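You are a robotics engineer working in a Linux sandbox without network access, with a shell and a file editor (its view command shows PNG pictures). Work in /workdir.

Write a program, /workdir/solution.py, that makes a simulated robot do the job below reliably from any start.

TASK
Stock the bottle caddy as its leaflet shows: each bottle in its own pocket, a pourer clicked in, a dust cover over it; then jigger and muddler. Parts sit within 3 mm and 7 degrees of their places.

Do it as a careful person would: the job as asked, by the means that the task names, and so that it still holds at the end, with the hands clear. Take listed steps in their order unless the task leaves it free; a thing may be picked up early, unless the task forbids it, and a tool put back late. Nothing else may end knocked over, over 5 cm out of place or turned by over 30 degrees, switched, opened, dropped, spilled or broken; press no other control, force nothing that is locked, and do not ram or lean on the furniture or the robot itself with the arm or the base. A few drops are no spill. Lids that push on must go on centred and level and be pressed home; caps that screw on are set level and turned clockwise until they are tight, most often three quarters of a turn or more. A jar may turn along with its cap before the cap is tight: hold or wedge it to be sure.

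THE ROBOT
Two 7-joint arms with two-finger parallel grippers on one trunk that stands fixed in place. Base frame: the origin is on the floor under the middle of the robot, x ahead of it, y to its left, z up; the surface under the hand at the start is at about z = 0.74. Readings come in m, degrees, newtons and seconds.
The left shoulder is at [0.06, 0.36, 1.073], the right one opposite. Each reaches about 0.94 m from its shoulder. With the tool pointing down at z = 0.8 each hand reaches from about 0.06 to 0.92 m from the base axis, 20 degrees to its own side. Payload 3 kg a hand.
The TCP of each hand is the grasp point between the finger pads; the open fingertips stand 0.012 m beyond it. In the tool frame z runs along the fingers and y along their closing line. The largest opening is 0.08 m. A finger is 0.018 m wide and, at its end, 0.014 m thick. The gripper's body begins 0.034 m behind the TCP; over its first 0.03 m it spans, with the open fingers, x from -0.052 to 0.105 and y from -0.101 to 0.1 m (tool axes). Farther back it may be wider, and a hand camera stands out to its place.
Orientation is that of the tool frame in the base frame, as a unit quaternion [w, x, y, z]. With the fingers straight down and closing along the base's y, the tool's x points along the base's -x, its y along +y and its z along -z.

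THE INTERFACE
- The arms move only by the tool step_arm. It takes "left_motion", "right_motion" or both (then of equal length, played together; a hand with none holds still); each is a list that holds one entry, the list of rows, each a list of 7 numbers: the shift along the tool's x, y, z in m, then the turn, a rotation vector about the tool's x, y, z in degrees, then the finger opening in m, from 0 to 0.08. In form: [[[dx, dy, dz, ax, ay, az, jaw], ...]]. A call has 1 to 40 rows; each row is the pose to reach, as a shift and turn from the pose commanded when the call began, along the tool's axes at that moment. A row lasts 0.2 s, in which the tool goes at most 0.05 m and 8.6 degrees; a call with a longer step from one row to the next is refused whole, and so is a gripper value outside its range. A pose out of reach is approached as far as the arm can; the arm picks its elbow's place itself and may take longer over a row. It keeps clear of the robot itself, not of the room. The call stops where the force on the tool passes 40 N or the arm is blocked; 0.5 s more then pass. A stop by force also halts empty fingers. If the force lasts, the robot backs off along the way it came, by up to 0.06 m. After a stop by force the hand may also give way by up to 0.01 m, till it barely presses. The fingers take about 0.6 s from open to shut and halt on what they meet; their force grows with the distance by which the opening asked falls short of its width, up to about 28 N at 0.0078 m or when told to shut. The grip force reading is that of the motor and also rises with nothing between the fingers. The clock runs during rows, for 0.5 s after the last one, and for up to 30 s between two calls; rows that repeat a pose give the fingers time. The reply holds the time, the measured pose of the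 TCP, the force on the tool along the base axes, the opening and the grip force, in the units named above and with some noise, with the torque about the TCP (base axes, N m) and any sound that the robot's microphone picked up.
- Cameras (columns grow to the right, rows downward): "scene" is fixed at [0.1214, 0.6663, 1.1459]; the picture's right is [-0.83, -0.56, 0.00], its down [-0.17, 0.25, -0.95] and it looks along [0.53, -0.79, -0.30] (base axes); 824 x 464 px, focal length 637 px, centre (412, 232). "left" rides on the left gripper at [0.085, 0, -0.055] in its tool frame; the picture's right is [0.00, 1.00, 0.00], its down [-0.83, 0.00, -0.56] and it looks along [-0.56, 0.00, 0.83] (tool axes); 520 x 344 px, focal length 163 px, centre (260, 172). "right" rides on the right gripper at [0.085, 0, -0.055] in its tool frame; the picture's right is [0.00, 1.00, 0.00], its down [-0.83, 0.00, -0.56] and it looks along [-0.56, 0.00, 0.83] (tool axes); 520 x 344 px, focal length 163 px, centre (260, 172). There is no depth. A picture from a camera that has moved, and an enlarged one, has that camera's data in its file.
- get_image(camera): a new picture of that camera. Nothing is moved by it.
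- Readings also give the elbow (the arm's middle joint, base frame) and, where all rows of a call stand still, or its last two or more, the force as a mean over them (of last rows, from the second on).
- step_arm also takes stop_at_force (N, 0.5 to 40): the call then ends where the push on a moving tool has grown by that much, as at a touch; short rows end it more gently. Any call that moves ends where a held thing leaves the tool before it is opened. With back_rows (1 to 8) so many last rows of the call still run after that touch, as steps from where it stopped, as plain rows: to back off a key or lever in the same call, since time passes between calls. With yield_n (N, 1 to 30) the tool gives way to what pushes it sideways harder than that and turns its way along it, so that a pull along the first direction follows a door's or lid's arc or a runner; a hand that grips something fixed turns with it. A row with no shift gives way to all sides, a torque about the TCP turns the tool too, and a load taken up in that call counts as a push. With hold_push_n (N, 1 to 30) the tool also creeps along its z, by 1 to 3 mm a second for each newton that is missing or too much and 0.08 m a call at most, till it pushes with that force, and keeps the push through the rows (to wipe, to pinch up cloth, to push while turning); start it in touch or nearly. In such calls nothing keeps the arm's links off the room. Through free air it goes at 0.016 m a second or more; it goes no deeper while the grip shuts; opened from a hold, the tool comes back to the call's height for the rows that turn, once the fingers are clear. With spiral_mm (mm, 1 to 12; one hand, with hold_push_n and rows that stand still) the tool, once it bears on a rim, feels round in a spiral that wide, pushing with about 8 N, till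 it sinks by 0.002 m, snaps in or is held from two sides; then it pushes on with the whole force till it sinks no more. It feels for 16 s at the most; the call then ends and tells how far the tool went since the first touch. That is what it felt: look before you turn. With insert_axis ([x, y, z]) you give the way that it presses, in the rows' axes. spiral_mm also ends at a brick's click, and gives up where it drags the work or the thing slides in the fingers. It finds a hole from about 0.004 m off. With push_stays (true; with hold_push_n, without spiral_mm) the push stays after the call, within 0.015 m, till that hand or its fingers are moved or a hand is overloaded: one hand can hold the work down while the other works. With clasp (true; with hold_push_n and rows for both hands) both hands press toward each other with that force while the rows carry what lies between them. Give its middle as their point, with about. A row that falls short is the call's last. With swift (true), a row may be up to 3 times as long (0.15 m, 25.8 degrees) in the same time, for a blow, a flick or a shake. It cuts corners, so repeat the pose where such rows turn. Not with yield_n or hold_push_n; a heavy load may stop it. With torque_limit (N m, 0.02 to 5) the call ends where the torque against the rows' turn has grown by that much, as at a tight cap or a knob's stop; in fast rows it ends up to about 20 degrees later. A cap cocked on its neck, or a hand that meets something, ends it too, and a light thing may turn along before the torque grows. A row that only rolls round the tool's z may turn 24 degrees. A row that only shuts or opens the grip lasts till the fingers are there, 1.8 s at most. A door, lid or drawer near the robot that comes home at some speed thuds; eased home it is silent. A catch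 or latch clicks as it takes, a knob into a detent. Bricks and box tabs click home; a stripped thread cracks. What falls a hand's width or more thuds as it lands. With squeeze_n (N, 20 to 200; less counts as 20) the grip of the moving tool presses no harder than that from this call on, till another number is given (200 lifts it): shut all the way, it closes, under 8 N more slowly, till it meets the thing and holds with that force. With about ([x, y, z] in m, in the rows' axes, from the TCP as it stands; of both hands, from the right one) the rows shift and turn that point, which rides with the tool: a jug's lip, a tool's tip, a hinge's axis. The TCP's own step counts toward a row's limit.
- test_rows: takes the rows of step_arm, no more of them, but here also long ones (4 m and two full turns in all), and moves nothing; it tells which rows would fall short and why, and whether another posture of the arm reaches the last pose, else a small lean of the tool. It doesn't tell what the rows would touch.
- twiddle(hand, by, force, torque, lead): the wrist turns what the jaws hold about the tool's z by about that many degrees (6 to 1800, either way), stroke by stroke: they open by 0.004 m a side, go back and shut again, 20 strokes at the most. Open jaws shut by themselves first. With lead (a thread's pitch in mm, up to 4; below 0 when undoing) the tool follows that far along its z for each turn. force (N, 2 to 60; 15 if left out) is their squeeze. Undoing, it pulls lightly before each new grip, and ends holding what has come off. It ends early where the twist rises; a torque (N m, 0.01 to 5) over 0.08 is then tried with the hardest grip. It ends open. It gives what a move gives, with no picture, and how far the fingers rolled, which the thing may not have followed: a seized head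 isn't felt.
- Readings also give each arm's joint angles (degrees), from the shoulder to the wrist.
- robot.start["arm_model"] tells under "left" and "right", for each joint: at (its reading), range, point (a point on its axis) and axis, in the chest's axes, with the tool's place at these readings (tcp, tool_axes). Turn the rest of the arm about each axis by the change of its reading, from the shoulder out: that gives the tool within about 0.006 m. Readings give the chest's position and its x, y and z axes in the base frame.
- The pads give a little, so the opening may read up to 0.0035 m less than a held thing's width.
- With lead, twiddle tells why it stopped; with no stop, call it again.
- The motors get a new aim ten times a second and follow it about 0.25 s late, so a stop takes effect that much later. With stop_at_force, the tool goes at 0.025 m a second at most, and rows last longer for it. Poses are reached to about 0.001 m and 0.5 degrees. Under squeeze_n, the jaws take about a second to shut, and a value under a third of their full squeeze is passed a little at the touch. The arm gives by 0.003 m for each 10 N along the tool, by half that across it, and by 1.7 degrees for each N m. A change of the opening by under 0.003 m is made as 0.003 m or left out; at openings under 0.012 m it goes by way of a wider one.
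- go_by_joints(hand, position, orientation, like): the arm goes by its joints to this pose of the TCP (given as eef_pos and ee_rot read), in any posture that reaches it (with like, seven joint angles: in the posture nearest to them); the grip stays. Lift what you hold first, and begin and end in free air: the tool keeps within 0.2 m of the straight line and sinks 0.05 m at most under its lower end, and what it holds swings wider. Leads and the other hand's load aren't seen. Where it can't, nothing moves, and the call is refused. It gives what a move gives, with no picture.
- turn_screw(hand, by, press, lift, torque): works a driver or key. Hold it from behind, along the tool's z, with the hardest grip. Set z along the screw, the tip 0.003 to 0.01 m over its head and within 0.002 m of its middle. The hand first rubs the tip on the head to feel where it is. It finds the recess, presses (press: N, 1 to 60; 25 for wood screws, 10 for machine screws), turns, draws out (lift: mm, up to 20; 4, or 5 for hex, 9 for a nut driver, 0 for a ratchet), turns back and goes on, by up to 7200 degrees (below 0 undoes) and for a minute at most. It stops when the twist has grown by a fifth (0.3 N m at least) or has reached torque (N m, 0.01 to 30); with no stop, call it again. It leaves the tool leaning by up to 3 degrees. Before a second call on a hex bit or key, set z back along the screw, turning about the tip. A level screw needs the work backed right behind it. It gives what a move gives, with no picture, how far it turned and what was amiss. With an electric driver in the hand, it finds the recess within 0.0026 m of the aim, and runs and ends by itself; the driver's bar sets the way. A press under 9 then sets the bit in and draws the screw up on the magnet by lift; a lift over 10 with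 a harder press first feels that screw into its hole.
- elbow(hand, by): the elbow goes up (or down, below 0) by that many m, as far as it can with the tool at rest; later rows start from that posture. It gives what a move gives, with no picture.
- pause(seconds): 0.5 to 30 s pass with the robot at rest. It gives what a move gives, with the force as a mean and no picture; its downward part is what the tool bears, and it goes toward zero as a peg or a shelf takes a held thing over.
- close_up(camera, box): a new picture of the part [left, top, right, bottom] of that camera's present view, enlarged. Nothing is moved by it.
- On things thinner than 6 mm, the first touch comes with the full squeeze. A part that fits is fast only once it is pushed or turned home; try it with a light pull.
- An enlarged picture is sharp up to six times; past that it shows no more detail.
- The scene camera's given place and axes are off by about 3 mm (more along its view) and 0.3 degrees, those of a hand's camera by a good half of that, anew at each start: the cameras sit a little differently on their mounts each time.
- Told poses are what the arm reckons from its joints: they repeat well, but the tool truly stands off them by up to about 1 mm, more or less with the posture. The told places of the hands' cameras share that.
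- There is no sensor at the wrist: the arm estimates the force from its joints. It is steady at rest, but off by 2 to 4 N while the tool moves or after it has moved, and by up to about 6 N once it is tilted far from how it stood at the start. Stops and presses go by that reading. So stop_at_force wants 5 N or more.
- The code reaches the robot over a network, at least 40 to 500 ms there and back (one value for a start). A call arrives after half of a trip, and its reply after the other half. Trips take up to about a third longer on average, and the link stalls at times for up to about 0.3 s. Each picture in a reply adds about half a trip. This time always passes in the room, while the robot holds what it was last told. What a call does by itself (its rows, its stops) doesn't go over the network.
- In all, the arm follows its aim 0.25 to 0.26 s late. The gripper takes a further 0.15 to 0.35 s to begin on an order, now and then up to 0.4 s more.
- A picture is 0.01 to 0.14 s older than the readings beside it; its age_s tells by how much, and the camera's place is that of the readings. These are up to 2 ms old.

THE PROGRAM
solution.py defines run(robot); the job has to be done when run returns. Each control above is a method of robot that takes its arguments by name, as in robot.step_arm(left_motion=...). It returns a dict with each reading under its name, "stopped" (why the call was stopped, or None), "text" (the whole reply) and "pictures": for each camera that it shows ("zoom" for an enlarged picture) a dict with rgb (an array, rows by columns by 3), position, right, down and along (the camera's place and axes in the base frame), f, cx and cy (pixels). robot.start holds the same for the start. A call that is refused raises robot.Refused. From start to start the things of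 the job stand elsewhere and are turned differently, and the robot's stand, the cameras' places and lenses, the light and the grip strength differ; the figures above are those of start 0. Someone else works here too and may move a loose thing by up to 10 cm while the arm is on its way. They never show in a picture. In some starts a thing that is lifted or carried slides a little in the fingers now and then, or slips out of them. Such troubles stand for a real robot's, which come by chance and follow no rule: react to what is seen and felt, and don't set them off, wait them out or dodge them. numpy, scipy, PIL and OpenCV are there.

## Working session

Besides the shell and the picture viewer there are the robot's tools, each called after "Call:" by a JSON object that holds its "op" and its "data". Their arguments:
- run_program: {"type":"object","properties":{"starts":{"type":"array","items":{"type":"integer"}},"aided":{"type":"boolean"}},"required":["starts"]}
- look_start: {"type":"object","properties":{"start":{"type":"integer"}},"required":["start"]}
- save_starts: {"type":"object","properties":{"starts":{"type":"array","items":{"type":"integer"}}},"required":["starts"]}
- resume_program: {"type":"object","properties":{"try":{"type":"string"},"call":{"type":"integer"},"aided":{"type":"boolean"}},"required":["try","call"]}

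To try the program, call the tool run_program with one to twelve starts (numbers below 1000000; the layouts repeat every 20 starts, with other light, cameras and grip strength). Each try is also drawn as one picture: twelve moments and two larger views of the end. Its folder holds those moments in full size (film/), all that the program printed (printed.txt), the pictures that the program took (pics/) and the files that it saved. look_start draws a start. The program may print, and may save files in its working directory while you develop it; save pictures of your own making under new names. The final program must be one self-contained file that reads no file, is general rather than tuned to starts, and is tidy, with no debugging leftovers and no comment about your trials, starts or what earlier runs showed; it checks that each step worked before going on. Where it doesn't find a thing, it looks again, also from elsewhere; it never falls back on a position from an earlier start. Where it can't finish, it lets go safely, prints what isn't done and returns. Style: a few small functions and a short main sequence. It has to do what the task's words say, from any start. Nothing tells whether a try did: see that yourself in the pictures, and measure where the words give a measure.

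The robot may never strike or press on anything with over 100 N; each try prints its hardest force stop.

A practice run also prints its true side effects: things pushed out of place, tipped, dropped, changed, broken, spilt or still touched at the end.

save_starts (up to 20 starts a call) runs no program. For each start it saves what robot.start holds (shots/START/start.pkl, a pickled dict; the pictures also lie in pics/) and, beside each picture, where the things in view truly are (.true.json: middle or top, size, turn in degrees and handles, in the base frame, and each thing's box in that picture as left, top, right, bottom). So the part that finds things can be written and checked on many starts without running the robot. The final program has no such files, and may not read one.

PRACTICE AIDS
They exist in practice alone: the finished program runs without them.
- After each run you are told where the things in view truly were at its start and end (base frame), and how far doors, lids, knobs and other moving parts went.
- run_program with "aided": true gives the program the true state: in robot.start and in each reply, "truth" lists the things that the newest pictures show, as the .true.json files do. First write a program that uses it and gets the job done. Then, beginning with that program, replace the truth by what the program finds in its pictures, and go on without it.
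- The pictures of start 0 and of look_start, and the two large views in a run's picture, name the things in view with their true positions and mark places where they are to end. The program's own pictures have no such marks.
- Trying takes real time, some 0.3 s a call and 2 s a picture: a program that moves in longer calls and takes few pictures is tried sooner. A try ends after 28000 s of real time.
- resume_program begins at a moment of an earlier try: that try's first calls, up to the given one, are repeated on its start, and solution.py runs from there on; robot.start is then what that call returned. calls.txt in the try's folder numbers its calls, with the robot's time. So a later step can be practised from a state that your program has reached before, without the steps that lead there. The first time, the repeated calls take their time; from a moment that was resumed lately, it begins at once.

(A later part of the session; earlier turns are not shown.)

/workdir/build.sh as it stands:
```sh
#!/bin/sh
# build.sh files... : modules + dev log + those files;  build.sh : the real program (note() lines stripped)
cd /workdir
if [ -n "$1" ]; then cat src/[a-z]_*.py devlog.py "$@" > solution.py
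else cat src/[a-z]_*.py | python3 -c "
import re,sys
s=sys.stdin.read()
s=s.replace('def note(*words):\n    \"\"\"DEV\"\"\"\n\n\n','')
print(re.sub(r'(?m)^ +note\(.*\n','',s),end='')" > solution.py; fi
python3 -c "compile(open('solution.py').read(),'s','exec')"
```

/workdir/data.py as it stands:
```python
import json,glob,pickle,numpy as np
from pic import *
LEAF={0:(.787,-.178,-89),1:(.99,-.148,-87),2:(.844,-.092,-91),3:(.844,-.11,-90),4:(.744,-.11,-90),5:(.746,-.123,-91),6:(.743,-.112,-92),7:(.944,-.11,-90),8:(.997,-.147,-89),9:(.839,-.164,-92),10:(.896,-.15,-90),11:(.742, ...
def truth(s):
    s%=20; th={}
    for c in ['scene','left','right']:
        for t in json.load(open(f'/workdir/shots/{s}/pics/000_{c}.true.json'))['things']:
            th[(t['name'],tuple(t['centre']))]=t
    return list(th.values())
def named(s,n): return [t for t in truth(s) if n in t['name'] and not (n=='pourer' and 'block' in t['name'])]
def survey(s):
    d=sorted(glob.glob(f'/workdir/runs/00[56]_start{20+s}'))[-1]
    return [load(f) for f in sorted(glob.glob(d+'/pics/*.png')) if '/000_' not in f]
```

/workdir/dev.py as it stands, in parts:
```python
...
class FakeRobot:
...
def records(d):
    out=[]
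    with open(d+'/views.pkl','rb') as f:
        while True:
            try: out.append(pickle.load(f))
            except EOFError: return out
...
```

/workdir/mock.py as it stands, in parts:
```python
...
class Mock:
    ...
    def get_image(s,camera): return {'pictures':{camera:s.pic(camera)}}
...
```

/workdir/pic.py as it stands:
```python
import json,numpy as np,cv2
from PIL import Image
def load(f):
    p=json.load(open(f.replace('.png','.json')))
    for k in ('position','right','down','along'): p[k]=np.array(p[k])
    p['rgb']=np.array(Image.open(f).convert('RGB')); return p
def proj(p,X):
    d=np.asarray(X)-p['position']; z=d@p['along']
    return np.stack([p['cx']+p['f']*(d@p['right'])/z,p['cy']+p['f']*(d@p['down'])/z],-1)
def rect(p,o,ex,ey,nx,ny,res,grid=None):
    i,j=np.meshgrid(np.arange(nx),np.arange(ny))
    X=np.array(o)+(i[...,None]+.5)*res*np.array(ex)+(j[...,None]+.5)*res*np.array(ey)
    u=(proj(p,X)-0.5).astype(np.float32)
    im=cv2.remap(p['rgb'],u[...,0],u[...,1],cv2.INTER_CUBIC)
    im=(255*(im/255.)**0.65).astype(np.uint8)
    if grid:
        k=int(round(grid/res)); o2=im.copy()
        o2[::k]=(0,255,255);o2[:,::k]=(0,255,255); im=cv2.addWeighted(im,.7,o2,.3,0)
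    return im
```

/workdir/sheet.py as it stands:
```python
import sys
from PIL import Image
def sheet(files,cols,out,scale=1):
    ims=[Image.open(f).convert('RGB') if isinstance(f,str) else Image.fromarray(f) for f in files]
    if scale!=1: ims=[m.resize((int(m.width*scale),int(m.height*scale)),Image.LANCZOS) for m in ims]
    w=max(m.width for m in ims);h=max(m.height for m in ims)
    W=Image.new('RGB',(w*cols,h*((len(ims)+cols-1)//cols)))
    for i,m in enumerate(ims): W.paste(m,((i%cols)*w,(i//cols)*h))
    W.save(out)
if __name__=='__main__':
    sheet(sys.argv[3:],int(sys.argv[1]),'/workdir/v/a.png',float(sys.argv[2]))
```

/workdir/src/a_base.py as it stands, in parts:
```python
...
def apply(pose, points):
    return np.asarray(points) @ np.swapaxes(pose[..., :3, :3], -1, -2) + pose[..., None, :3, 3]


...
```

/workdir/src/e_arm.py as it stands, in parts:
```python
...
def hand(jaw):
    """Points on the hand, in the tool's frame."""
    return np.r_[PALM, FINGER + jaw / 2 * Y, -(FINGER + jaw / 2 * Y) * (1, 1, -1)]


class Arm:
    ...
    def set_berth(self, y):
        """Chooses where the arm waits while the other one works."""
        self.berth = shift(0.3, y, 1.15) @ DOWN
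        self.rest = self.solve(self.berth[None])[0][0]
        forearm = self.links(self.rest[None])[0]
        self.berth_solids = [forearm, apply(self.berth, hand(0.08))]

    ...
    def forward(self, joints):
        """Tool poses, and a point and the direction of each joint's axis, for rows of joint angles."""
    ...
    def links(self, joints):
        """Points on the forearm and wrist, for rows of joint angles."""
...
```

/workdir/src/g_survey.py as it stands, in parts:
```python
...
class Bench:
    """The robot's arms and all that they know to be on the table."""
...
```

Call:
{"op": "run_program", "data": {"starts": [127,128,139,120,123,125], "aided": true}}

```text
start 127: the program ran to its end; ended at 1836 s after 941 calls; force stops 0; side effects: none; picture: runs/023_start127/film.png
truly, at the start (base frame, m): bottle caddy middle [0.745, -0.096, 0.765], turned -87.0 degrees; white rum bottle middle [0.771, 0.13, 0.82], turned 67.0 degrees; dust cover middle [0.622, -0.034, 0.77], turned 75.0 degrees; cacao liqueur bottle middle [0.587, -0.101, 0.82], turned -65.0 degrees; dust cover middle [0.615, -0.468, 0.77], turned -98.0 degrees; banana liqueur bottle middle [0.585, 0.071, 0.82], turned 58.0 degrees; dust cover middle [0.519, -0.345, 0.77], turned 27.0 degrees; blue curacao bottle middle [0.871, 0.237, 0.82], turned -4.0 degrees; dust cover middle [0.513, -0.276, 0.77], turned -33.0 degrees; brass jigger middle [0.602, -0.266, 0.777], turned 142.0 degrees; beech muddler middle [0.759, -0.372, 0.817], turned -88.0 degrees; pourer middle [0.823, -0.485, 0.753], turned -61.0 degrees; pourer middle [0.872, -0.37, 0.752], turned -148.0 degrees; pourer middle [0.529, -0.463, 0.752], turned -71.0 degrees; pourer middle [0.765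, -0.479, 0.753], turned 123.0 degrees; pourer drying block middle [0.699, -0.374, 0.76], turned -88.0 degrees
truly, at the end (base frame, m): bottle caddy middle [0.745, -0.096, 0.765], turned -87.0 degrees; white rum bottle middle [0.779, 0.017, 0.836], turned 9.0 degrees; dust cover middle [0.778, 0.017, 0.946], turned 105.0 degrees; cacao liqueur bottle middle [0.781, -0.056, 0.836], turned 70.0 degrees; dust cover middle [0.788, -0.205, 0.946], turned 36.0 degrees; banana liqueur bottle middle [0.785, -0.13, 0.836], turned -133.0 degrees; dust cover middle [0.781, -0.056, 0.946], turned -32.0 degrees; blue curacao bottle middle [0.788, -0.205, 0.836], turned 59.0 degrees; dust cover middle [0.785, -0.13, 0.946], turned 117.0 degrees; brass jigger middle [0.697, -0.024, 0.793], turned 147.0 degrees; beech muddler middle [0.702, -0.171, 0.824], turned -86.0 degrees; pourer middle [0.788, -0.205, 0.931], turned -87.0 degrees; pourer middle [0.781, -0.056, 0.931], turned -86.0 degrees; pourer middle [0.779, 0.017, 0.931], turned -87.0 degrees; pourer middle [0.785, -0.13, 0.931], turned -89.0 degrees

start 128: the program ran to its end; ended at 1784 s after 893 calls; force stops 1, the hardest at 40 N; side effects: none; picture: runs/023_start128/film.png
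truly, at the start (base frame, m): bottle caddy middle [0.803, -0.162, 0.765], turned -89.0 degrees; white rum bottle middle [0.968, 0.199, 0.82], turned -168.0 degrees; dust cover middle [0.67, -0.027, 0.77], turned 104.0 degrees; cacao liqueur bottle middle [0.709, 0.193, 0.82], turned -52.0 degrees; dust cover middle [0.638, -0.392, 0.77], turned -2.0 degrees; banana liqueur bottle middle [0.661, -0.138, 0.82], turned 10.0 degrees; dust cover middle [0.655, -0.512, 0.77], turned 76.0 degrees; blue curacao bottle middle [0.726, 0.053, 0.82], turned -152.0 degrees; dust cover middle [0.932, -0.444, 0.77], turned -141.0 degrees; brass jigger middle [0.607, 0.111, 0.777], turned -164.0 degrees; beech muddler middle [0.825, -0.41, 0.817], turned -97.0 degrees; pourer middle [0.625, -0.228, 0.752], turned 92.0 degrees; pourer middle [0.656, -0.483, 0.752], turned -95.0 degrees; pourer middle [0.836, -0.366, 0.762], turned -149.0 degrees; pourer middle [0.808, -0.514, 0.752], turned 66.0 degrees; cream charger middle [0.66, 0.28, 0.782], turned -90.0 degrees
truly, at the end (base frame, m): bottle caddy middle [0.803, -0.162, 0.765], turned -89.0 degrees; white rum bottle middle [0.84, -0.051, 0.836], turned 143.0 degrees; dust cover middle [0.841, -0.051, 0.946], turned 134.0 degrees; cacao liqueur bottle middle [0.842, -0.125, 0.836], turned -112.0 degrees; dust cover middle [0.841, -0.125, 0.946], turned -122.0 degrees; banana liqueur bottle middle [0.842, -0.199, 0.836], turned 11.0 degrees; dust cover middle [0.842, -0.198, 0.946], turned -135.0 degrees; blue curacao bottle middle [0.843, -0.273, 0.836], turned -106.0 degrees; dust cover middle [0.843, -0.273, 0.946], turned -126.0 degrees; brass jigger middle [0.758, -0.089, 0.793], turned -164.0 degrees; beech muddler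 middle [0.758, -0.236, 0.824], turned -98.0 degrees; pourer middle [0.84, -0.051, 0.931], turned -88.0 degrees; pourer middle [0.842, -0.199, 0.931], turned -86.0 degrees; pourer middle [0.843, -0.273, 0.931], turned -89.0 degrees; pourer middle [0.842, -0.125, 0.931], turned -90.0 degrees

start 139: the program ran to its end; ended at 1450 s after 794 calls; force stops 0; side effects: none; picture: runs/023_start139/film.png
truly, at the start (base frame, m): bottle caddy middle [0.539, -0.077, 0.765], turned -89.0 degrees; white rum bottle middle [0.563, 0.236, 0.82], turned 29.0 degrees; dust cover middle [0.396, -0.199, 0.77], turned 47.0 degrees; cacao liqueur bottle middle [0.379, 0.137, 0.82], turned -7.0 degrees; dust cover middle [0.446, 0.129, 0.77], turned 16.0 degrees; banana liqueur bottle middle [0.582, 0.15, 0.82], turned -1.0 degrees; dust cover middle [0.718, -0.396, 0.77], turned 58.0 degrees; blue curacao bottle middle [0.408, -0.031, 0.82], turned -156.0 degrees; dust cover middle [0.331, -0.198, 0.77], turned 131.0 degrees; brass jigger middle [0.371, -0.135, 0.777], turned 89.0 degrees; beech muddler middle [0.565, -0.337, 0.817], turned -102.0 degrees; pourer middle [0.32, -0.328, 0.752], turned -62.0 degrees; pourer middle [0.575, -0.254, 0.752], turned 78.0 degrees; pourer middle [0.528, -0.443, 0.753], turned 78.0 degrees; pourer middle [0.412, -0.495, 0.752], turned -107.0 degrees; pourer drying block middle [0.507, -0.324, 0.76], turned -102.0 degrees
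truly, at the end (base frame, m): bottle caddy middle [0.539, -0.077, 0.765], turned -89.0 degrees; white rum bottle middle [0.577, 0.034, 0.836], turned -91.0 degrees; dust cover middle [0.578, -0.114, 0.946], turned -21.0 degrees; cacao liqueur bottle middle [0.578, -0.039, 0.836], turned -7.0 degrees; dust cover middle [0.577, 0.034, 0.946], turned 31.0 degrees; banana liqueur bottle middle [0.578, -0.114, 0.836], turned 30.0 degrees; dust cover middle [0.578, -0.039, 0.946], turned 132.0 degrees; blue curacao bottle middle [0.579, -0.189, 0.836], turned -155.0 degrees; dust cover middle [0.579, -0.188, 0.946], turned 28.0 degrees; brass jigger middle [0.495, -0.003, 0.793], turned -134.0 degrees; beech muddler middle [0.494, -0.152, 0.824], turned -101.0 degrees; pourer middle [0.578, -0.114, 0.931], turned -90.0 degrees; pourer middle [0.577, 0.034, 0.931], turned -89.0 degrees; pourer middle [0.579, -0.189, 0.931], turned -92.0 degrees; charger sleeve middle [0.4, 0.42, 0.77], turned -90.0 degrees; white nozzle middle [0.39, 0.495, 0.751], turned -90.0 degrees

start 120: the program ran to its end; ended at 1914 s after 866 calls; force stops 0; side effects: none; picture: runs/023_start120/film.png
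truly, at the start (base frame, m): bottle caddy middle [0.592, -0.16, 0.765], turned -90.0 degrees; white rum bottle middle [0.752, 0.222, 0.82], turned 124.0 degrees; dust cover middle [0.462, -0.141, 0.77], turned -12.0 degrees; cacao liqueur bottle middle [0.663, 0.102, 0.82], turned -60.0 degrees; dust cover middle [0.481, -0.298, 0.77], turned -10.0 degrees; banana liqueur bottle middle [0.547, 0.073, 0.82], turned 111.0 degrees; dust cover middle [0.676, -0.505, 0.77], turned -34.0 degrees; blue curacao bottle middle [0.401, -0.04, 0.82], turned 56.0 degrees; dust cover middle [0.406, -0.189, 0.77], turned 71.0 degrees; brass jigger middle [0.432, 0.122, 0.777], turned -76.0 degrees; beech muddler middle [0.6, -0.403, 0.817], turned -82.0 degrees; pourer middle [0.421, -0.529, 0.752], turned 146.0 degrees; pourer middle [0.379, -0.371, 0.752], turned -21.0 degrees; pourer middle [0.387, -0.298, 0.752], turned 168.0 degrees; pourer middle [0.599, -0.521, 0.752], turned -171.0 degrees; cream charger middle [0.58, 0.28, 0.782], turned -90.0 degrees
truly, at the end (base frame, m): bottle caddy middle [0.592, -0.16, 0.765], turned -90.0 degrees; white rum bottle middle [0.631, -0.05, 0.836], turned -176.0 degrees; dust cover middle [0.63, -0.124, 0.946], turned -162.0 degrees; cacao liqueur bottle middle [0.63, -0.124, 0.836], turned 0.0 degrees; dust cover middle [0.631, -0.196, 0.946], turned -146.0 degrees; banana liqueur bottle middle [0.63, -0.197, 0.836], turned 171.0 degrees; dust cover middle [0.631, -0.05, 0.946], turned 86.0 degrees; blue curacao bottle middle [0.631, -0.27, 0.836], turned 65.0 degrees; dust cover middle [0.63, -0.27, 0.946], turned -3.0 degrees; brass jigger middle [0.548, -0.085, 0.793], turned -72.0 degrees; beech muddler middle [0.547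, -0.234, 0.824], turned -83.0 degrees; pourer middle [0.63, -0.197, 0.931], turned -91.0 degrees; pourer middle [0.631, -0.05, 0.931], turned -90.0 degrees; pourer middle [0.63, -0.124, 0.931], turned -92.0 degrees; pourer middle [0.631, -0.27, 0.931], turned -90.0 degrees; red nozzle middle [0.44, 0.51, 0.751], turned -90.0 degrees

start 123: the program ran to its end; ended at 1967 s after 908 calls; force stops 1, the hardest at 40 N; side effects: none; picture: runs/023_start123/film.png
truly, at the start (base frame, m): bottle caddy middle [0.655, -0.107, 0.765], turned -91.0 degrees; white rum bottle middle [0.434, 0.075, 0.82], turned -137.0 degrees; dust cover middle [0.434, -0.339, 0.77], turned 152.0 degrees; cacao liqueur bottle middle [0.554, 0.101, 0.82], turned -93.0 degrees; dust cover middle [0.476, -0.202, 0.77], turned -38.0 degrees; banana liqueur bottle middle [0.667, 0.17, 0.82], turned -61.0 degrees; dust cover middle [0.42, -0.206, 0.77], turned -102.0 degrees; blue curacao bottle middle [0.513, -0.077, 0.82], turned 135.0 degrees; dust cover middle [0.758, -0.419, 0.77], turned 80.0 degrees; brass jigger middle [0.517, 0.196, 0.777], turned 156.0 degrees; beech muddler middle [0.63, -0.376, 0.817], turned -81.0 degrees; pourer middle [0.629, -0.436, 0.762], turned 113.0 degrees; pourer middle [0.423, -0.266, 0.752], turned 36.0 degrees; pourer middle [0.531, -0.484, 0.752], turned -177.0 degrees; pourer middle [0.531, -0.231, 0.752], turned 108.0 degrees; cream charger middle [0.63, 0.33, 0.782], turned -90.0 degrees
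truly, at the end (base frame, m): bottle caddy middle [0.655, -0.107, 0.765], turned -91.0 degrees; white rum bottle middle [0.696, 0.003, 0.836], turned -138.0 degrees; dust cover middle [0.691, -0.219, 0.946], turned 107.0 degrees; cacao liqueur bottle middle [0.694, -0.071, 0.836], turned -34.0 degrees; dust cover middle [0.694, -0.07, 0.946], turned 81.0 degrees; banana liqueur bottle middle [0.692, -0.144, 0.836], turned 26.0 degrees; dust cover middle [0.691, -0.145, 0.946], turned -177.0 degrees; blue curacao bottle middle [0.691, -0.219, 0.836], turned 134.0 degrees; dust cover middle [0.696, 0.004, 0.946], turned 93.0 degrees; brass jigger middle [0.612, -0.032, 0.793], turned 151.0 degrees; beech muddler middle [0.608, -0.181, 0.824], turned -82.0 degrees; pourer middle [0.694, -0.071, 0.931], turned -92.0 degrees; pourer middle [0.691, -0.219, 0.931], turned -92.0 degrees; pourer middle [0.692, -0.144, 0.931], turned -93.0 degrees; pourer middle [0.696, 0.003, 0.931], turned -91.0 degrees; charger sleeve middle [0.5, 0.42, 0.77], turned -90.0 degrees

start 125: the program ran to its end; ended at 1448 s after 823 calls; force stops 0; side effects: none; picture: runs/023_start125/film.png
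truly, at the start (base frame, m): bottle caddy middle [0.533, -0.132, 0.765], turned -98.0 degrees; white rum bottle middle [0.393, 0.228, 0.82], turned 32.0 degrees; dust cover middle [0.392, -0.179, 0.77], turned 119.0 degrees; cacao liqueur bottle middle [0.396, 0.125, 0.82], turned 49.0 degrees; dust cover middle [0.358, -0.344, 0.77], turned -142.0 degrees; banana liqueur bottle middle [0.655, 0.212, 0.82], turned 125.0 degrees; dust cover middle [0.457, -0.474, 0.77], turned -26.0 degrees; blue curacao bottle middle [0.363, 0.024, 0.82], turned 147.0 degrees; dust cover middle [0.353, -0.476, 0.77], turned 104.0 degrees; brass jigger middle [0.508, 0.142, 0.777], turned -59.0 degrees; beech muddler middle [0.583, -0.371, 0.817], turned -86.0 degrees; pourer middle [0.319, -0.211, 0.752], turned -82.0 degrees; pourer middle [0.396, -0.407, 0.753], turned -167.0 degrees; pourer middle [0.637, -0.43, 0.752], turned 110.0 degrees; pourer middle [0.537, -0.479, 0.752], turned 179.0 degrees; cream charger middle [0.53, 0.33, 0.782], turned -90.0 degrees
truly, at the end (base frame, m): bottle caddy middle [0.533, -0.132, 0.765], turned -98.0 degrees; white rum bottle middle [0.585, -0.028, 0.836], turned 24.0 degrees; dust cover middle [0.575, -0.1, 0.946], turned 43.0 degrees; cacao liqueur bottle middle [0.575, -0.1, 0.836], turned 102.0 degrees; dust cover middle [0.567, -0.173, 0.946], turned 144.0 degrees; banana liqueur bottle middle [0.566, -0.173, 0.836], turned -2.0 degrees; dust cover middle [0.585, -0.028, 0.946], turned 60.0 degrees; blue curacao bottle middle [0.557, -0.247, 0.836], turned 140.0 degrees; dust cover middle [0.557, -0.247, 0.946], turned -1.0 degrees; brass jigger middle [0.499, -0.053, 0.793], turned -68.0 degrees; beech muddler middle [0.478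, -0.199, 0.824], turned -139.0 degrees; pourer middle [0.585, -0.028, 0.931], turned -99.0 degrees; pourer middle [0.566, -0.173, 0.931], turned -100.0 degrees; pourer middle [0.575, -0.1, 0.931], turned -103.0 degrees; pourer middle [0.557, -0.247, 0.931], turned -98.0 degrees; charger sleeve middle [0.4, 0.42, 0.77], turned -90.0 degrees
```

```bash
cd /workdir && python3 sum.py 23
```

```text
128: baR15 caR30 cuR15 (rumw25)L60
     MOVED 177 white rum bottle [0.792 0.122 0.82 ] by 192 tilt 0 ruR30 poR45
     load 0.21 e[2.8 0.5 0.8] tilt0.2/2 yaw15/-165 slid [-2. -0.2 1.2] [-0. 0. 0.],r30,r30,r45,r45*,r45,r45 (pouw39++)R7
     MOVED 380 beech muddler [ 0.823 -0.413 0.817] by 4 tilt 0
     MOVED 380 pourer [ 0.838 -0.373 0.762] by 7 tilt 90
     MOVED 380 pourer drying block [ 0.764 -0.405 0.76 ] by 2 tilt 0 poR31
     MOVED 401 pourer [ 0.839 -0.374 0.763] by 2 tilt 90
     load 0.26 e[2.9 2.8 1.9] tilt0.1/2 yaw45/-126 slid [-2.7 -0.3 1.4] [ 0. -0. 0.],r30,r30*
     MOVED 462 pourer [ 0.84 -0.376 0.763] by 2 tilt 90 (covw32)R30
     MOVED 484 pourer [ 0.655 -0.497 0.753] by 14 tilt 90
     MOVED 492 dust cover [0.752 0.122 0.77 ] by 170 tilt 0 (pouw39)R15 poR46
     load 0.19 e[4.2 1.8 0.8] tilt0.1/1 yaw30/26 slid [-4.7 -0.4 2.4] [-0. -0. -0.],r15,r15,r45,r30* (mudw22)R0
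     MOVED 650 beech muddler [ 0.632 -0.279 0.808] by 233 tilt 0 (pouw29)R0
     MOVED 661 pourer [ 0.838 -0.376 0.763] by 2 tilt 91
     MOVED 661 pourer drying block [ 0.763 -0.409 0.76 ] by 4 tilt 0
     MOVED 669 pourer [ 0.646 -0.179 0.753] by 13 tilt 90
     MOVED 670 pourer [ 0.667 -0.178 0.753] by 21 tilt 90
     spot 0.03 e[-26.9 2.3 -0.5] tilt90.2/90 yaw-74/-177 poR30
     load 0.26 e[2.7 2.2 2.4] tilt0.2/1 yaw45/48 slid [-2.9 -0.1 1.9] [-0. 0. -0.]
     spout 0.15 e[1.6 2.9 -1.5] tilt0.0/0 yaw52/47,r0,r15*
     ! 742 step_arm stopped in row 3 (right hand): the force on the tool passed its limit at 40 N (the readings are from after the stop); the commanded pose is now the me coR30 coR15 coR30 coR30 jiR0 muR0
     END calls 893 clock 1784.0 real 1555
125: cuR0 ruR0 caR0
     load 0.31 e[0.7 1.1 -0.1] tilt0.2/0 slid [-1.1 -0.7 5.4] [-0. -0. 0.] baL0 (pouw39)R30
     MOVED 186 dust cover [ 0.398 -0.174 0.77 ] by 8 tilt 0 poR15
     MOVED 208 pourer [0.403 0.09 0.752] by 2 tilt 90
     load 0.18 e[-0.7 1.7 -0.7] tilt0.3/2 yaw-30/141 slid [-0.9 -0.4 4.8] [0. 0. 0.],r0,r0* (pouw29)R0
     MOVED 280 pourer [ 0.638 -0.427 0.753] by 3 tilt 90
     MOVED 284 caddy leaflet [ 0.746 -0.121 0.873] by 2 tilt 0
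     MOVED 292 pourer [0.404 0.091 0.753] by 2 tilt 90
     MOVED 293 pourer [0.434 0.125 0.753] by 45 tilt 90
     spot 0.02 e[-19.5 -29.4 -0.5] tilt90.2/90 yaw-61/-132
     MOVED 295 pourer [0.43 0.12 0.753] by 6 tilt 90 poR45
     MOVED 311 pourer [0.429 0.119 0.752] by 2 tilt 90,r0,r0* (pouw30)R15
     MOVED 382 dust cover [ 0.355 -0.478 0.77 ] by 3 tilt 0
     MOVED 383 pourer [ 0.408 -0.41 0.752] by 12 tilt 91
     MOVED 394 pourer [0.392 0.088 0.753] by 2 tilt 90
     spot 0.11 e[0.4 2.8 -0.6] tilt91.2/90 yaw-27/75 poR45,r0,r0* (covw32)R0
     MOVED 492 dust cover [0.4 0.092 0.77 ] by 266 tilt 0 (pouw39+)R7 poR46
     load 0.11 e[-5.3 3.3 -9.8] tilt10.1/1 yaw150/-39 slid [ 1.2 -0. 12.6] [ 0.2 -10.3 -0.2]
     ! 536 step_arm heard: thud
     MOVED 536 pourer [ 0.487 -0.295 0.753] by 140 tilt 88
     spout 0.05 e[-11.2 -72.7 1.6] tilt0.0/0 yaw14/-100
     trouble 546 Lost('the pourer is not in its place') (pouw39++)R0 poR32
     recaddy 0.25 e[-0.4 2.0 0.0] tilt0.0/0,r0,r0* coR0 coR15 coR30 coR45 jiR0 muR0
     END calls 823 clock 1448.2 real 1217
139: caR0
     load 0.29 e[2.5 0.1 0.0] tilt0.0/0 slid [-1.6 0.2 0.4] [0. 0. 0.] cuR0 ruR15 baR0 (pouw39)R0 poR16,r0,r0* (pouw39)R30
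     MOVED 283 pourer [ 0.318 -0.328 0.753] by 2 tilt 89
     MOVED 292 pourer [0.574 0.184 0.753] by 10 tilt 90
     MOVED 293 pourer [0.59 0.202 0.753] by 24 tilt 90
     spot 0.03 e[-20.6 -29.7 -0.5] tilt89.9/90 yaw-62/-132 poR15,r0,r0* (pouw39++)R15
     MOVED 401 pourer [0.579 0.152 0.753] by 21 tilt 90
     MOVED 402 pourer [0.578 0.154 0.753] by 2 tilt 90
     spot 0.05 e[-24.8 10.2 -0.7] tilt90.2/90 yaw33/134 poR15,r0,r0* (pouw32++)R15
     MOVED 498 pourer [ 0.415 -0.497 0.753] by 4 tilt 87
     spot 0.14 e[2.9 2.3 0.9] tilt89.2/90 yaw153/-102 poR29,r0,r0* coR0 coR0 coR15
     MOVED 633 dust cover [ 0.385 -0.303 0.77 ] by 105 tilt 0
     spot 0.05 e[59.5 7.7 -0.3] tilt0.0/0 coL15
     REFUSED 648 go_by_joints it found no way there; nothing moved (array([ 12., -3., 4., 111., 7., 74., -70.]), array([ 58., 46., 3., 71., 13., 67., -110.]))
     trouble 648 Refused('it found no way there; nothing moved') coR30 coR15 jiR15
     MOVED 749 brass jigger [ 0.373 -0.135 0.778] by 2 tilt 0 muR0
     END calls 794 clock 1450.4 real 1206
127: baR0 caR15 ruR30
     load 0.28 e[0.5 0.6 3.3] tilt0.0/0 slid [-0.1 0.3 -4.1] [ 0. -0. 0.]
     lower 4.2 F [ 0. -3. 5.] (curw25)L15
     MOVED 185 blue curacao bottle [0.642 0.173 0.82 ] by 238 tilt 0 cuR15
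     load 0.35 e[0.9 2.2 0.5] tilt0.1/0 slid [ 0.2 0.4 -0.2] [-0. 0. 0.] poR45
     load 0.20 e[4.6 0.5 1.1] tilt0.2/2 yaw0/180 slid [-2.8 0.2 2.1] [ 0. -0. -0.],r15,r30* (pouw19)R0
     MOVED 315 pourer [0.637 0.167 0.753] by 2 tilt 90
     MOVED 316 pourer [0.612 0.143 0.753] by 35 tilt 90
     spot 0.02 e[22.0 20.5 -0.5] tilt90.2/90 yaw153/44 poR30
     MOVED 332 pourer [0.618 0.187 0.753] by 27 tilt 90
     MOVED 333 pourer [0.615 0.188 0.753] by 3 tilt 90
     spot 0.07 e[0.3 -35.6 -0.2] tilt88.4/90 yaw-40/161
     MOVED 335 pourer [0.613 0.189 0.753] by 2 tilt 90 poR30
     spot 0.34 e[-0.3 2.2 0.4] tilt90.1/90 yaw71/161
     load 0.26 e[0.9 -0.9 -2.2] tilt0.1/0 yaw90/87 slid [ 0.2 0.5 -0.6] [0. 0. 0.]
     lower 5.7 F [-0. -0. 13.]
     lower 6.3 F [ 0. -2. 1.] stop
     load 0.28 e[0.2 -0.5 -2.0] tilt0.8/1 yaw90/86 slid [ 0. -0. -0.] [-0. -0. 0.]
     lower 6.2 F [ 3. -1. 0.] stop
     trouble 382 Trouble('the pourer does not go into its place')
     spot 0.34 e[0.1 2.0 0.6] tilt89.9/90 yaw-109/161 poR15,r0,r0* (mudw22)R0
     MOVED 535 beech muddler [ 0.511 -0.128 0.808] by 348 tilt 0 (pouw39+)R7
     spot 0.22 e[-2.0 1.1 0.1] tilt90.8/90 yaw-89/2 poR46
     load 0.21 e[2.7 3.2 0.8] tilt0.3/1 yaw45/36 slid [-2.6 0.4 1.4] [0. 0. 0.],r0,r0,r0* (pouw39+)R59
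     lower 4.6 F [-1. -2. 8.] (pouw39)R59
     lower 5.7 F [-1. 0. -2.] stop (pouw39++)R44
     MOVED 727 pourer [0.513 0.054 0.753] by 2 tilt 90 poR46
     load 0.21 e[1.7 3.7 0.8] tilt0.1/2 yaw60/57 slid [-2.2 0.3 2.4] [ 0. 0. -0.],r0,r0* coR15 coR15 coR0 coR0 jiR0 muR0
     END calls 941 clock 1836.1 real 1469
123: ruR0 cuR0 caR0 baR15 poR30,r0,r0* poR15,r0,r0*
     ! 325 step_arm stopped in row 3 (right hand): the force on the tool passed its limit at 40 N (the readings are from after the stop); the commanded pose is now the me (pouw29)R15
     MOVED 345 pourer [ 0.426 -0.266 0.753] by 3 tilt 90
     MOVED 357 pourer [0.638 0.203 0.753] by 39 tilt 90
     spot 0.03 e[-3.3 -32.8 -0.3] tilt89.2/90 yaw-166/-83
     MOVED 359 pourer [0.638 0.201 0.753] by 2 tilt 90 (pouw29)R15
     MOVED 380 pourer [0.64 0.2 0.753] by 2 tilt 88 poR29
     MOVED 393 pourer [0.553 0.207 0.753] by 85 tilt 90
     spot 0.02 e[79.1 -54.2 0.6] tilt89.1/90 yaw-164/-118 (pouw39)R15
     ! 409 go_by_joints stopped (right hand): the arm was blocked; the commanded pose is now the measured one
     trouble 409 Trouble('the right arm was stopped on its way: stopped (right hand): the arm was blocked; the commanded pose is now the measured one') (pouw39+)R44
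     lower 10.3 F [-1. 0. 5.] stop (pouw39)R30
     MOVED 494 pourer [ 0.52 -0.489 0.755] by 12 tilt 80
     MOVED 504 pourer [ 0.461 -0.088 0.753] by 26 tilt 90
     MOVED 505 pourer [ 0.455 -0.094 0.753] by 8 tilt 90
     spot 0.06 e[6.1 11.0 -0.5] tilt89.4/90 yaw-166/49 poR45
     load 0.23 e[3.4 3.4 1.2] tilt0.0/1 yaw45/43 slid [-4.3 0.2 2.4] [-0. -0. 0.],r0,r0*,r0,r0,r0,r0 (pouw39)R7
     MOVED 673 brass jigger [0.515 0.197 0.778] by 2 tilt 1
     MOVED 685 pourer [0.652 0.17 0.753] by 2 tilt 90 poR16
     spot 0.33 e[-0.3 2.2 0.3] tilt89.6/90 yaw-90/-1,r0,r0* coR0
     lower 13.6 F [1. 1. 0.] stop coR0 coR15 coR15 jiR0 muR0
     END calls 908 clock 1966.8 real 1533
120: cuR0 baR0 caR0 ruL15 (pouw25)R15
     MOVED 201 pourer [0.591 0.118 0.753] by 2 tilt 90
     MOVED 202 pourer [0.591 0.075 0.753] by 43 tilt 90
     MOVED 203 pourer [0.591 0.078 0.753] by 3 tilt 90
     spot 0.02 e[11.4 53.0 -0.5] tilt89.9/90 yaw-165/90
     MOVED 204 pourer [0.591 0.08 0.753] by 2 tilt 90 poR45,r0,r0* (pouw39)R30 poR30
     load 0.30 e[2.7 2.4 1.8] tilt0.2/2 yaw45/-126 slid [-3. 0. 2.4] [0. 0. 0.],r0,r0* (pouw39)R0
     MOVED 399 pourer [0.594 0.169 0.753] by 45 tilt 90
     MOVED 400 pourer [0.594 0.167 0.753] by 2 tilt 90
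     spot 0.03 e[6.2 -34.7 -0.6] tilt90.5/90 yaw-7/-94
     MOVED 401 pourer [0.594 0.162 0.753] by 5 tilt 90 (pouw39)R30
     ! 418 step_arm stopped in row 7 (right hand): the held thing left the tool; the commanded pose is now the measured one
     trouble 418 Lost('the pourer did not come along')
     MOVED 419 pourer [0.631 0.051 0.753] by 47 tilt 90
     MOVED 420 pourer [0.611 0.076 0.753] by 20 tilt 90
     MOVED 421 pourer [0.613 0.074 0.753] by 3 tilt 90 (pouw25)R0
     MOVED 470 pourer [0.68 0.075 0.753] by 55 tilt 90
     MOVED 472 pourer [0.679 0.077 0.753] by 2 tilt 90
     spot 0.02 e[-76.2 -14.0 -0.5] tilt89.9/90 yaw-140/99 (pouw29)R45
     MOVED 488 pourer [0.681 0.08 0.753] by 4 tilt 87 poR31,r0,r0*,r0,r0,r0 (pouw39)R7
     spot 0.32 e[2.2 0.6 -1.4] tilt91.9/90 yaw-45/46 poR17,r0,r0* coR0
     load 0.40 e[-0.3 -0.3 0.7] tilt3.5/0 slid [ 1.8 0.1 -0.9] [-0.1 -3.6 -0. ] coR0 coR0 coR15 jiR0 muR0
     END calls 866 clock 1913.6 real 1504
```

```bash
cd /workdir && grep -n -A6 -B14 "! 409" runs/023_start123/log.txt | cut -c1-200; sed -n 404,412p runs/023_start123/calls.txt | cut -c1-420; echo; sed -n 322,327p runs/023_start123/calls.txt | cut -c1-300; cat loads.py
```

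```text
74-  MOVED 359 pourer [0.638 0.201 0.753] by 2 tilt 90
75-    again -0.00 pourer e[2.1 -39.1 -0.5] tilt90.0/90 yaw-180/-83
76-  see pourer 0.13
77-#369 t776 SHIFT>0.68,0.16 pourer [0.675 0.207] right cost9.8 w29 tilt15
78-    spot 0.32 e[1.1 0.8 0.3] tilt88.4/90 yaw-172/-83
79-  MOVED 380 pourer [0.64  0.2   0.753] by 2 tilt 88
80-    closed 24.8/29
81-    spot 0.37 e[1.7 -0.3 0.7] tilt88.8/90 yaw-172/-82
82-#389 t835 STOCK pourer [0.679 0.165] right cost2.9 w25 tilt29
83-  MOVED 393 pourer [0.553 0.207 0.753] by 85 tilt 90
84-    spot 0.02 e[79.1 -54.2 0.6] tilt89.1/90 yaw-164/-118
85-    again 0.00 pourer e[90.8 -47.2 0.7] tilt88.8/90 yaw-172/-118
86-  see pourer 0.11
87-#405 t869 SHIFT>0.48,-0.06 pourer [ 0.494 -0.487] right cost12.0 w39 tilt15
88:  ! 409 go_by_joints stopped (right hand): the arm was blocked; the commanded pose is now the measured one
89-trouble 409 Trouble('the right arm was stopped on its way: stopped (right hand): the arm was blocked; the commanded pose is now the measured one')
90-  see caddy 0.21 [ 0.655 -0.108]
91-  see leaflet 0.29 [ 0.748 -0.11 ]
92-  see other leaflet 0.43 [0.748 0.605]
93-  see table 0.46 [ 0.351 -0.529]
94-  see block 0.34 [ 0.571 -0.386]
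404 869.0 s pause
405 869.4 s close_up
406 877.1 s step_arm
407 879.4 s go_by_joints
408 881.8 s go_by_joints
409 883.9 s go_by_joints
410 885.9 s pause
411 887.8 s pause
412 889.1 s step_arm

322 661.5 s step_arm
323 665.1 s step_arm
324 668.0 s step_arm
325 669.4 s step_arm
326 671.7 s step_arm
327 673.6 s go_by_joints
import glob,re,sys,collections
T=collections.defaultdict(list)
for d in sorted(sum([glob.glob(f'runs/{int(n):03d}_start*') for n in sys.argv[1:]],[])):
    first=False
    for l in open(d+'/log.txt'):
        w=l.split()
        if l[0]=='#': kind,tilt,first=w[3],int(w[-1][4:]),True
        elif w and w[0]=='load' and first:
            first=False; e=re.search(r'e\[(.*?)\] tilt([\d.]+)/(\d+)',l)
            if e: T[('bottle' if kind in('rum','cacao','banana','curacao') else kind,tilt//15*15)].append('%s:%.0f/%s,%.1f'%(w[1][1:],float(e.group(2)),e.group(3),sum(float(x)**2 for x in e.group(1).split()[:2])**.5))
for k in sorted(T): print(k,' '.join(T[k][:16]))
```

```bash
cd /workdir && ls runs/023_start123/pics | sed -n 1,2000p | awk -F_ '$1>=400 && $1<=420' | grep png; ls runs/023_start123/film; python3 - <<'E'
from dev import *
R=records('runs/023_start123')
for r in R:
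    if 392<=r['n']<=425: print(r['n'],r['side'],r['tag'],r['eef'][:3,3],r['eef'][:3,2].round(2),r['eef'][:3,0].round(2))
E
sed -n 94,104p runs/023_start123/log.txt | cut -c1-160
```

```text
408_zoom.png
416_zoom.png
419_zoom.png
00_0s.png
01_48s.png
02_97s.png
03_185s.png
04_288s.png
05_445s.png
06_680s.png
07_842s.png
08_1048s.png
09_1294s.png
10_1596s.png
11_1967s.png
395 right lower [0.6517 0.1611 0.8026] [ 0.48  0.07 -0.87] [-0.86 -0.13 -0.49]
402 left spot [0.6447 0.1603 1.01  ] [ 0.25 -0.43 -0.87] [-0.44  0.75 -0.5 ]
405 left spot [0.6448 0.1596 1.0105] [ 0. -0. -1.] [0.87 0.5  0.  ]
416 left trouble [0.4529 0.3217 1.2074] [ 0.  0. -1.] [-1.  0.  0.]
420 right trouble [ 0.4675 -0.2513  1.2108] [ 0.  0. -1.] [-1.  0.  0.]
423 right other leaflet [ 0.522  -0.3582  1.0491] [ 0.  0. -1.] [-1.  0.  0.]
424 right other leaflet [ 0.522  -0.3582  1.0491] [ 0.  0. -1.] [-1.  0.  0.]
425 right other leaflet [ 0.522  -0.3582  1.0491] [ 0.  0. -1.] [-1.  0.  0.]
  see block 0.34 [ 0.571 -0.386]
#454 t942 SHIFT>0.44,-0.10 pourer [ 0.494 -0.487] right cost12.4 w39+ tilt44
    spot 0.22 e[0.5 0.2 -0.2] tilt90.6/90 yaw-177/-177
    lower 10.3 F [-1.  0.  5.] stop
#481 t1008 SHIFT>0.51,-0.07 pourer [ 0.494 -0.487] right cost14.1 w39 tilt30
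    spot 0.24 e[1.3 -1.8 0.9] tilt90.5/90 yaw-177/-177
  MOVED 494 pourer [ 0.52  -0.489  0.755] by 12 tilt 80
    closed 24.8/39
    lower 2.1 F [-2.  0.  7.] 
  MOVED 504 pourer [ 0.461 -0.088  0.753] by 26 tilt 90
  MOVED 505 pourer [ 0.455 -0.094  0.753] by 8 tilt 90
```

```bash
cd /workdir && cat > solution.py <<'E'
def run(robot):
    print([l for l in robot.start['text'].split('\n') if l.startswith(('right','stop'))])
    robot.get_image(camera='scene'); robot.get_image(camera='right'); robot.get_image(camera='left')
E
```

```text
(no output)
```

Call:
{"op": "resume_program", "data": {"try": "runs/023_start123", "call": 409}}

```text
start 123: the program ran to its end; ended at 886 s after 3 calls; force stops 1, the hardest at 40 N; side effects: none; picture: runs/024_start123/film.png
truly, at the start (base frame, m): bottle caddy middle [0.655, -0.107, 0.765], turned -91.0 degrees; white rum bottle middle [0.434, 0.075, 0.82], turned -137.0 degrees; dust cover middle [0.434, -0.339, 0.77], turned 152.0 degrees; cacao liqueur bottle middle [0.554, 0.101, 0.82], turned -93.0 degrees; dust cover middle [0.476, -0.202, 0.77], turned -38.0 degrees; banana liqueur bottle middle [0.667, 0.17, 0.82], turned -61.0 degrees; dust cover middle [0.42, -0.206, 0.77], turned -102.0 degrees; blue curacao bottle middle [0.513, -0.077, 0.82], turned 135.0 degrees; dust cover middle [0.758, -0.419, 0.77], turned 80.0 degrees; brass jigger middle [0.517, 0.196, 0.777], turned 156.0 degrees; beech muddler middle [0.63, -0.376, 0.817], turned -81.0 degrees; pourer middle [0.629, -0.436, 0.762], turned 113.0 degrees; pourer middle [0.423, -0.266, 0.752], turned 36.0 degrees; pourer middle [0.531, -0.484, 0.752], turned -177.0 degrees; pourer middle [0.531, -0.231, 0.752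], turned 108.0 degrees; cream charger middle [0.63, 0.33, 0.782], turned -90.0 degrees
truly, at the end (base frame, m): bottle caddy middle [0.655, -0.107, 0.765], turned -91.0 degrees; white rum bottle middle [0.696, 0.003, 0.836], turned -138.0 degrees; dust cover middle [0.434, -0.339, 0.77], turned 152.0 degrees; cacao liqueur bottle middle [0.694, -0.071, 0.836], turned -34.0 degrees; dust cover middle [0.476, -0.202, 0.77], turned -38.0 degrees; banana liqueur bottle middle [0.692, -0.144, 0.836], turned 28.0 degrees; dust cover middle [0.42, -0.206, 0.77], turned -102.0 degrees; blue curacao bottle middle [0.69, -0.219, 0.836], turned 134.0 degrees; dust cover middle [0.758, -0.419, 0.77], turned 80.0 degrees; brass jigger middle [0.517, 0.196, 0.777], turned 156.0 degrees; beech muddler middle [0.63, -0.376, 0.817], turned -80.0 degrees; pourer middle [0.694, -0.071, 0.931], turned -92.0 degrees; pourer middle [0.552, 0.207, 0.753], turned -118.0 degrees; pourer middle [0.531, -0.484, 0.752], turned -177.0 degrees; pourer middle [0.696, 0.003, 0.931], turned -91.0 degrees; pourer drying block middle [0.571, -0.386, 0.76], turned -81.0 degrees
['right_eef_pos: [0.3889, -0.419, 1.0993]', 'right_ee_rot: [0.008, 0.195, 0.981, 0.011]', 'right_force: [-0.9, 0.1, 0.6]', 'right_moment: [-0.12, -0.11, -0.15]', 'right_gripper_width: 0.0469', 'right_grip_force: 0.0', 'right_joint angles: [13.6, -44.0, -21.1, 151.7, -14.3, 69.8, 25.3]', 'right_elbow: [-0.0932, -0.4278, 1.3542]', 'stops so far: 2, the hardest at 40 N', 'stopped (right hand): the arm was blocked; the commanded pose is now the measured one']
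```

```bash
cd /workdir && ./build.sh devrun.py; ls runs/024_start123/pics | tail; python3 - <<'E'
from dev import *
import glob
fs=sorted(glob.glob('runs/024_start123/pics/*.png'))[-3:]
sheet(fs+[sorted(glob.glob('runs/024_start123/film/*.png'))[-1]],2,'v/a.png',.9)
b=Bench(FakeRobot(123)); a=b.arms[1]
print(a.low,a.high,a.rest)
q=np.array([[13.6, -44.0, -21.1, 151.7, -14.3, 69.8, 25.3]])
T,p,ax=a.forward(q); print(T[0],p[0])
print(b.robot.start['arm_model']['right']['range'])
E
```

```text
463_scene.json
463_scene.png
464_right.json
464_right.png
465_left.json
465_left.png
[-154.  -89. -154.   34. -154.  -23. -201.] [154.  89. 154. 164. 154. 169. 111.] [-30.2217 -52.801    0.0381 150.944    0.0298  81.8676 -30.1865]
[[-0.9242 -0.3814  0.0196  0.3886]
 [-0.3817  0.9241 -0.0182  0.4196]
 [-0.0112 -0.0243 -0.9996  1.0986]
 [ 0.      0.      0.      1.    ]] [[ 0.06    0.3599  1.0729]
 [ 0.06    0.3599  1.0729]
 [-0.1535  0.4115  1.3002]
 [-0.0927  0.4273  1.3537]
 [ 0.2969  0.4276  1.3036]
 [ 0.2969  0.4276  1.3036]
 [ 0.3869  0.4213  1.1985]]
[[-164.0, 164.0], [-99.0, 99.0], [-164.0, 164.0], [6.0, 174.0], [-164.0, 164.0], [-33.0, 179.0], [-209.0, 119.0]]
```

View /workdir/v/a.png

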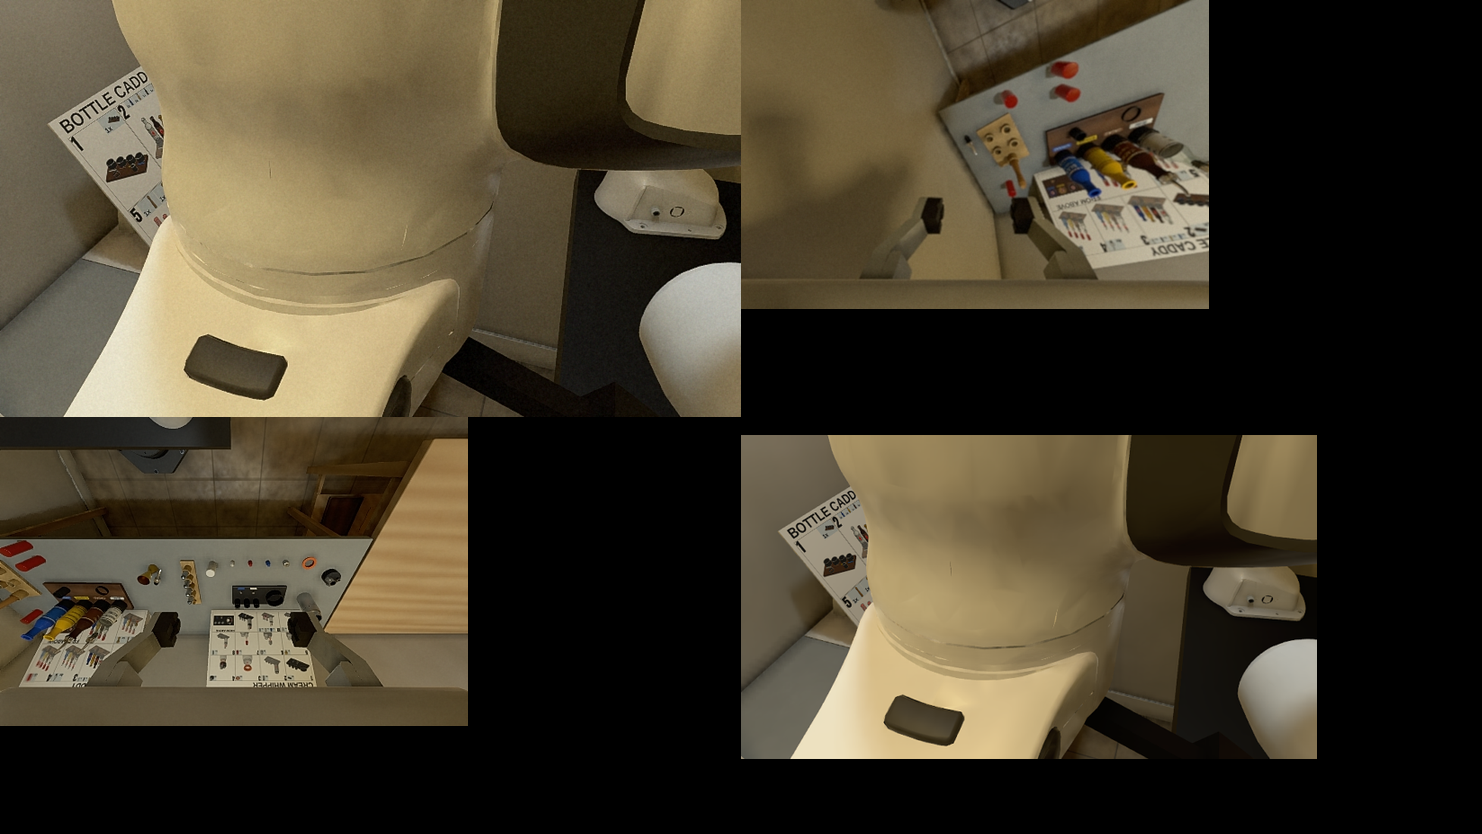

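```bash
cd /workdir && python3 - <<'E'
from dev import *
b=Bench(FakeRobot(123)); a=b.arms[0]
q=np.array([[13.6, -44.0, -21.1, 151.7, -14.3, 69.8, 25.3]])
T,p,ax=a.forward(q); print(T[0],p[0],ax[0],sep='\n')
L=a.links(q)[0]; print('links miny',L[L[:,1].argmin()]); H=apply(T[0],hand(.047)); print('hand',H[H[:,1].argmin()])
for s in(1,-1): print('elbow end',p[0,3]+s*.111*ax[0,3])
a.set_berth(-.529-.02+.17); print(a.rest)
E
```

```text
[[-0.924   0.3818  0.0196  0.3892]
 [ 0.3821  0.9239  0.0181 -0.4192]
 [-0.0112  0.0242 -0.9996  1.0988]
 [ 0.      0.      0.      1.    ]]
[[ 0.0602 -0.3601  1.0729]
 [ 0.0602 -0.3601  1.0729]
 [-0.1531 -0.4118  1.3002]
 [-0.0923 -0.4276  1.3537]
 [ 0.2972 -0.4274  1.3036]
 [ 0.2972 -0.4274  1.3036]
 [ 0.3872 -0.4212  1.1984]]
[[ 0.      0.      1.    ]
 [-0.2356  0.9718  0.    ]
 [-0.6751 -0.1637  0.7193]
 [ 0.0318  0.9677  0.2501]
 [ 0.9438  0.0533 -0.3261]
 [-0.0504  0.9986  0.0172]
 [ 0.0195  0.0182 -0.9996]]
links miny [ 0.033  -0.5024  1.3949]
hand [ 0.3667 -0.5224  1.2215]
elbow end [-0.0888 -0.3202  1.3815]
elbow end [-0.0959 -0.535   1.3259]
[ -4.8303 -60.8751   0.1726 154.508    0.155   86.378   -4.7649]
```

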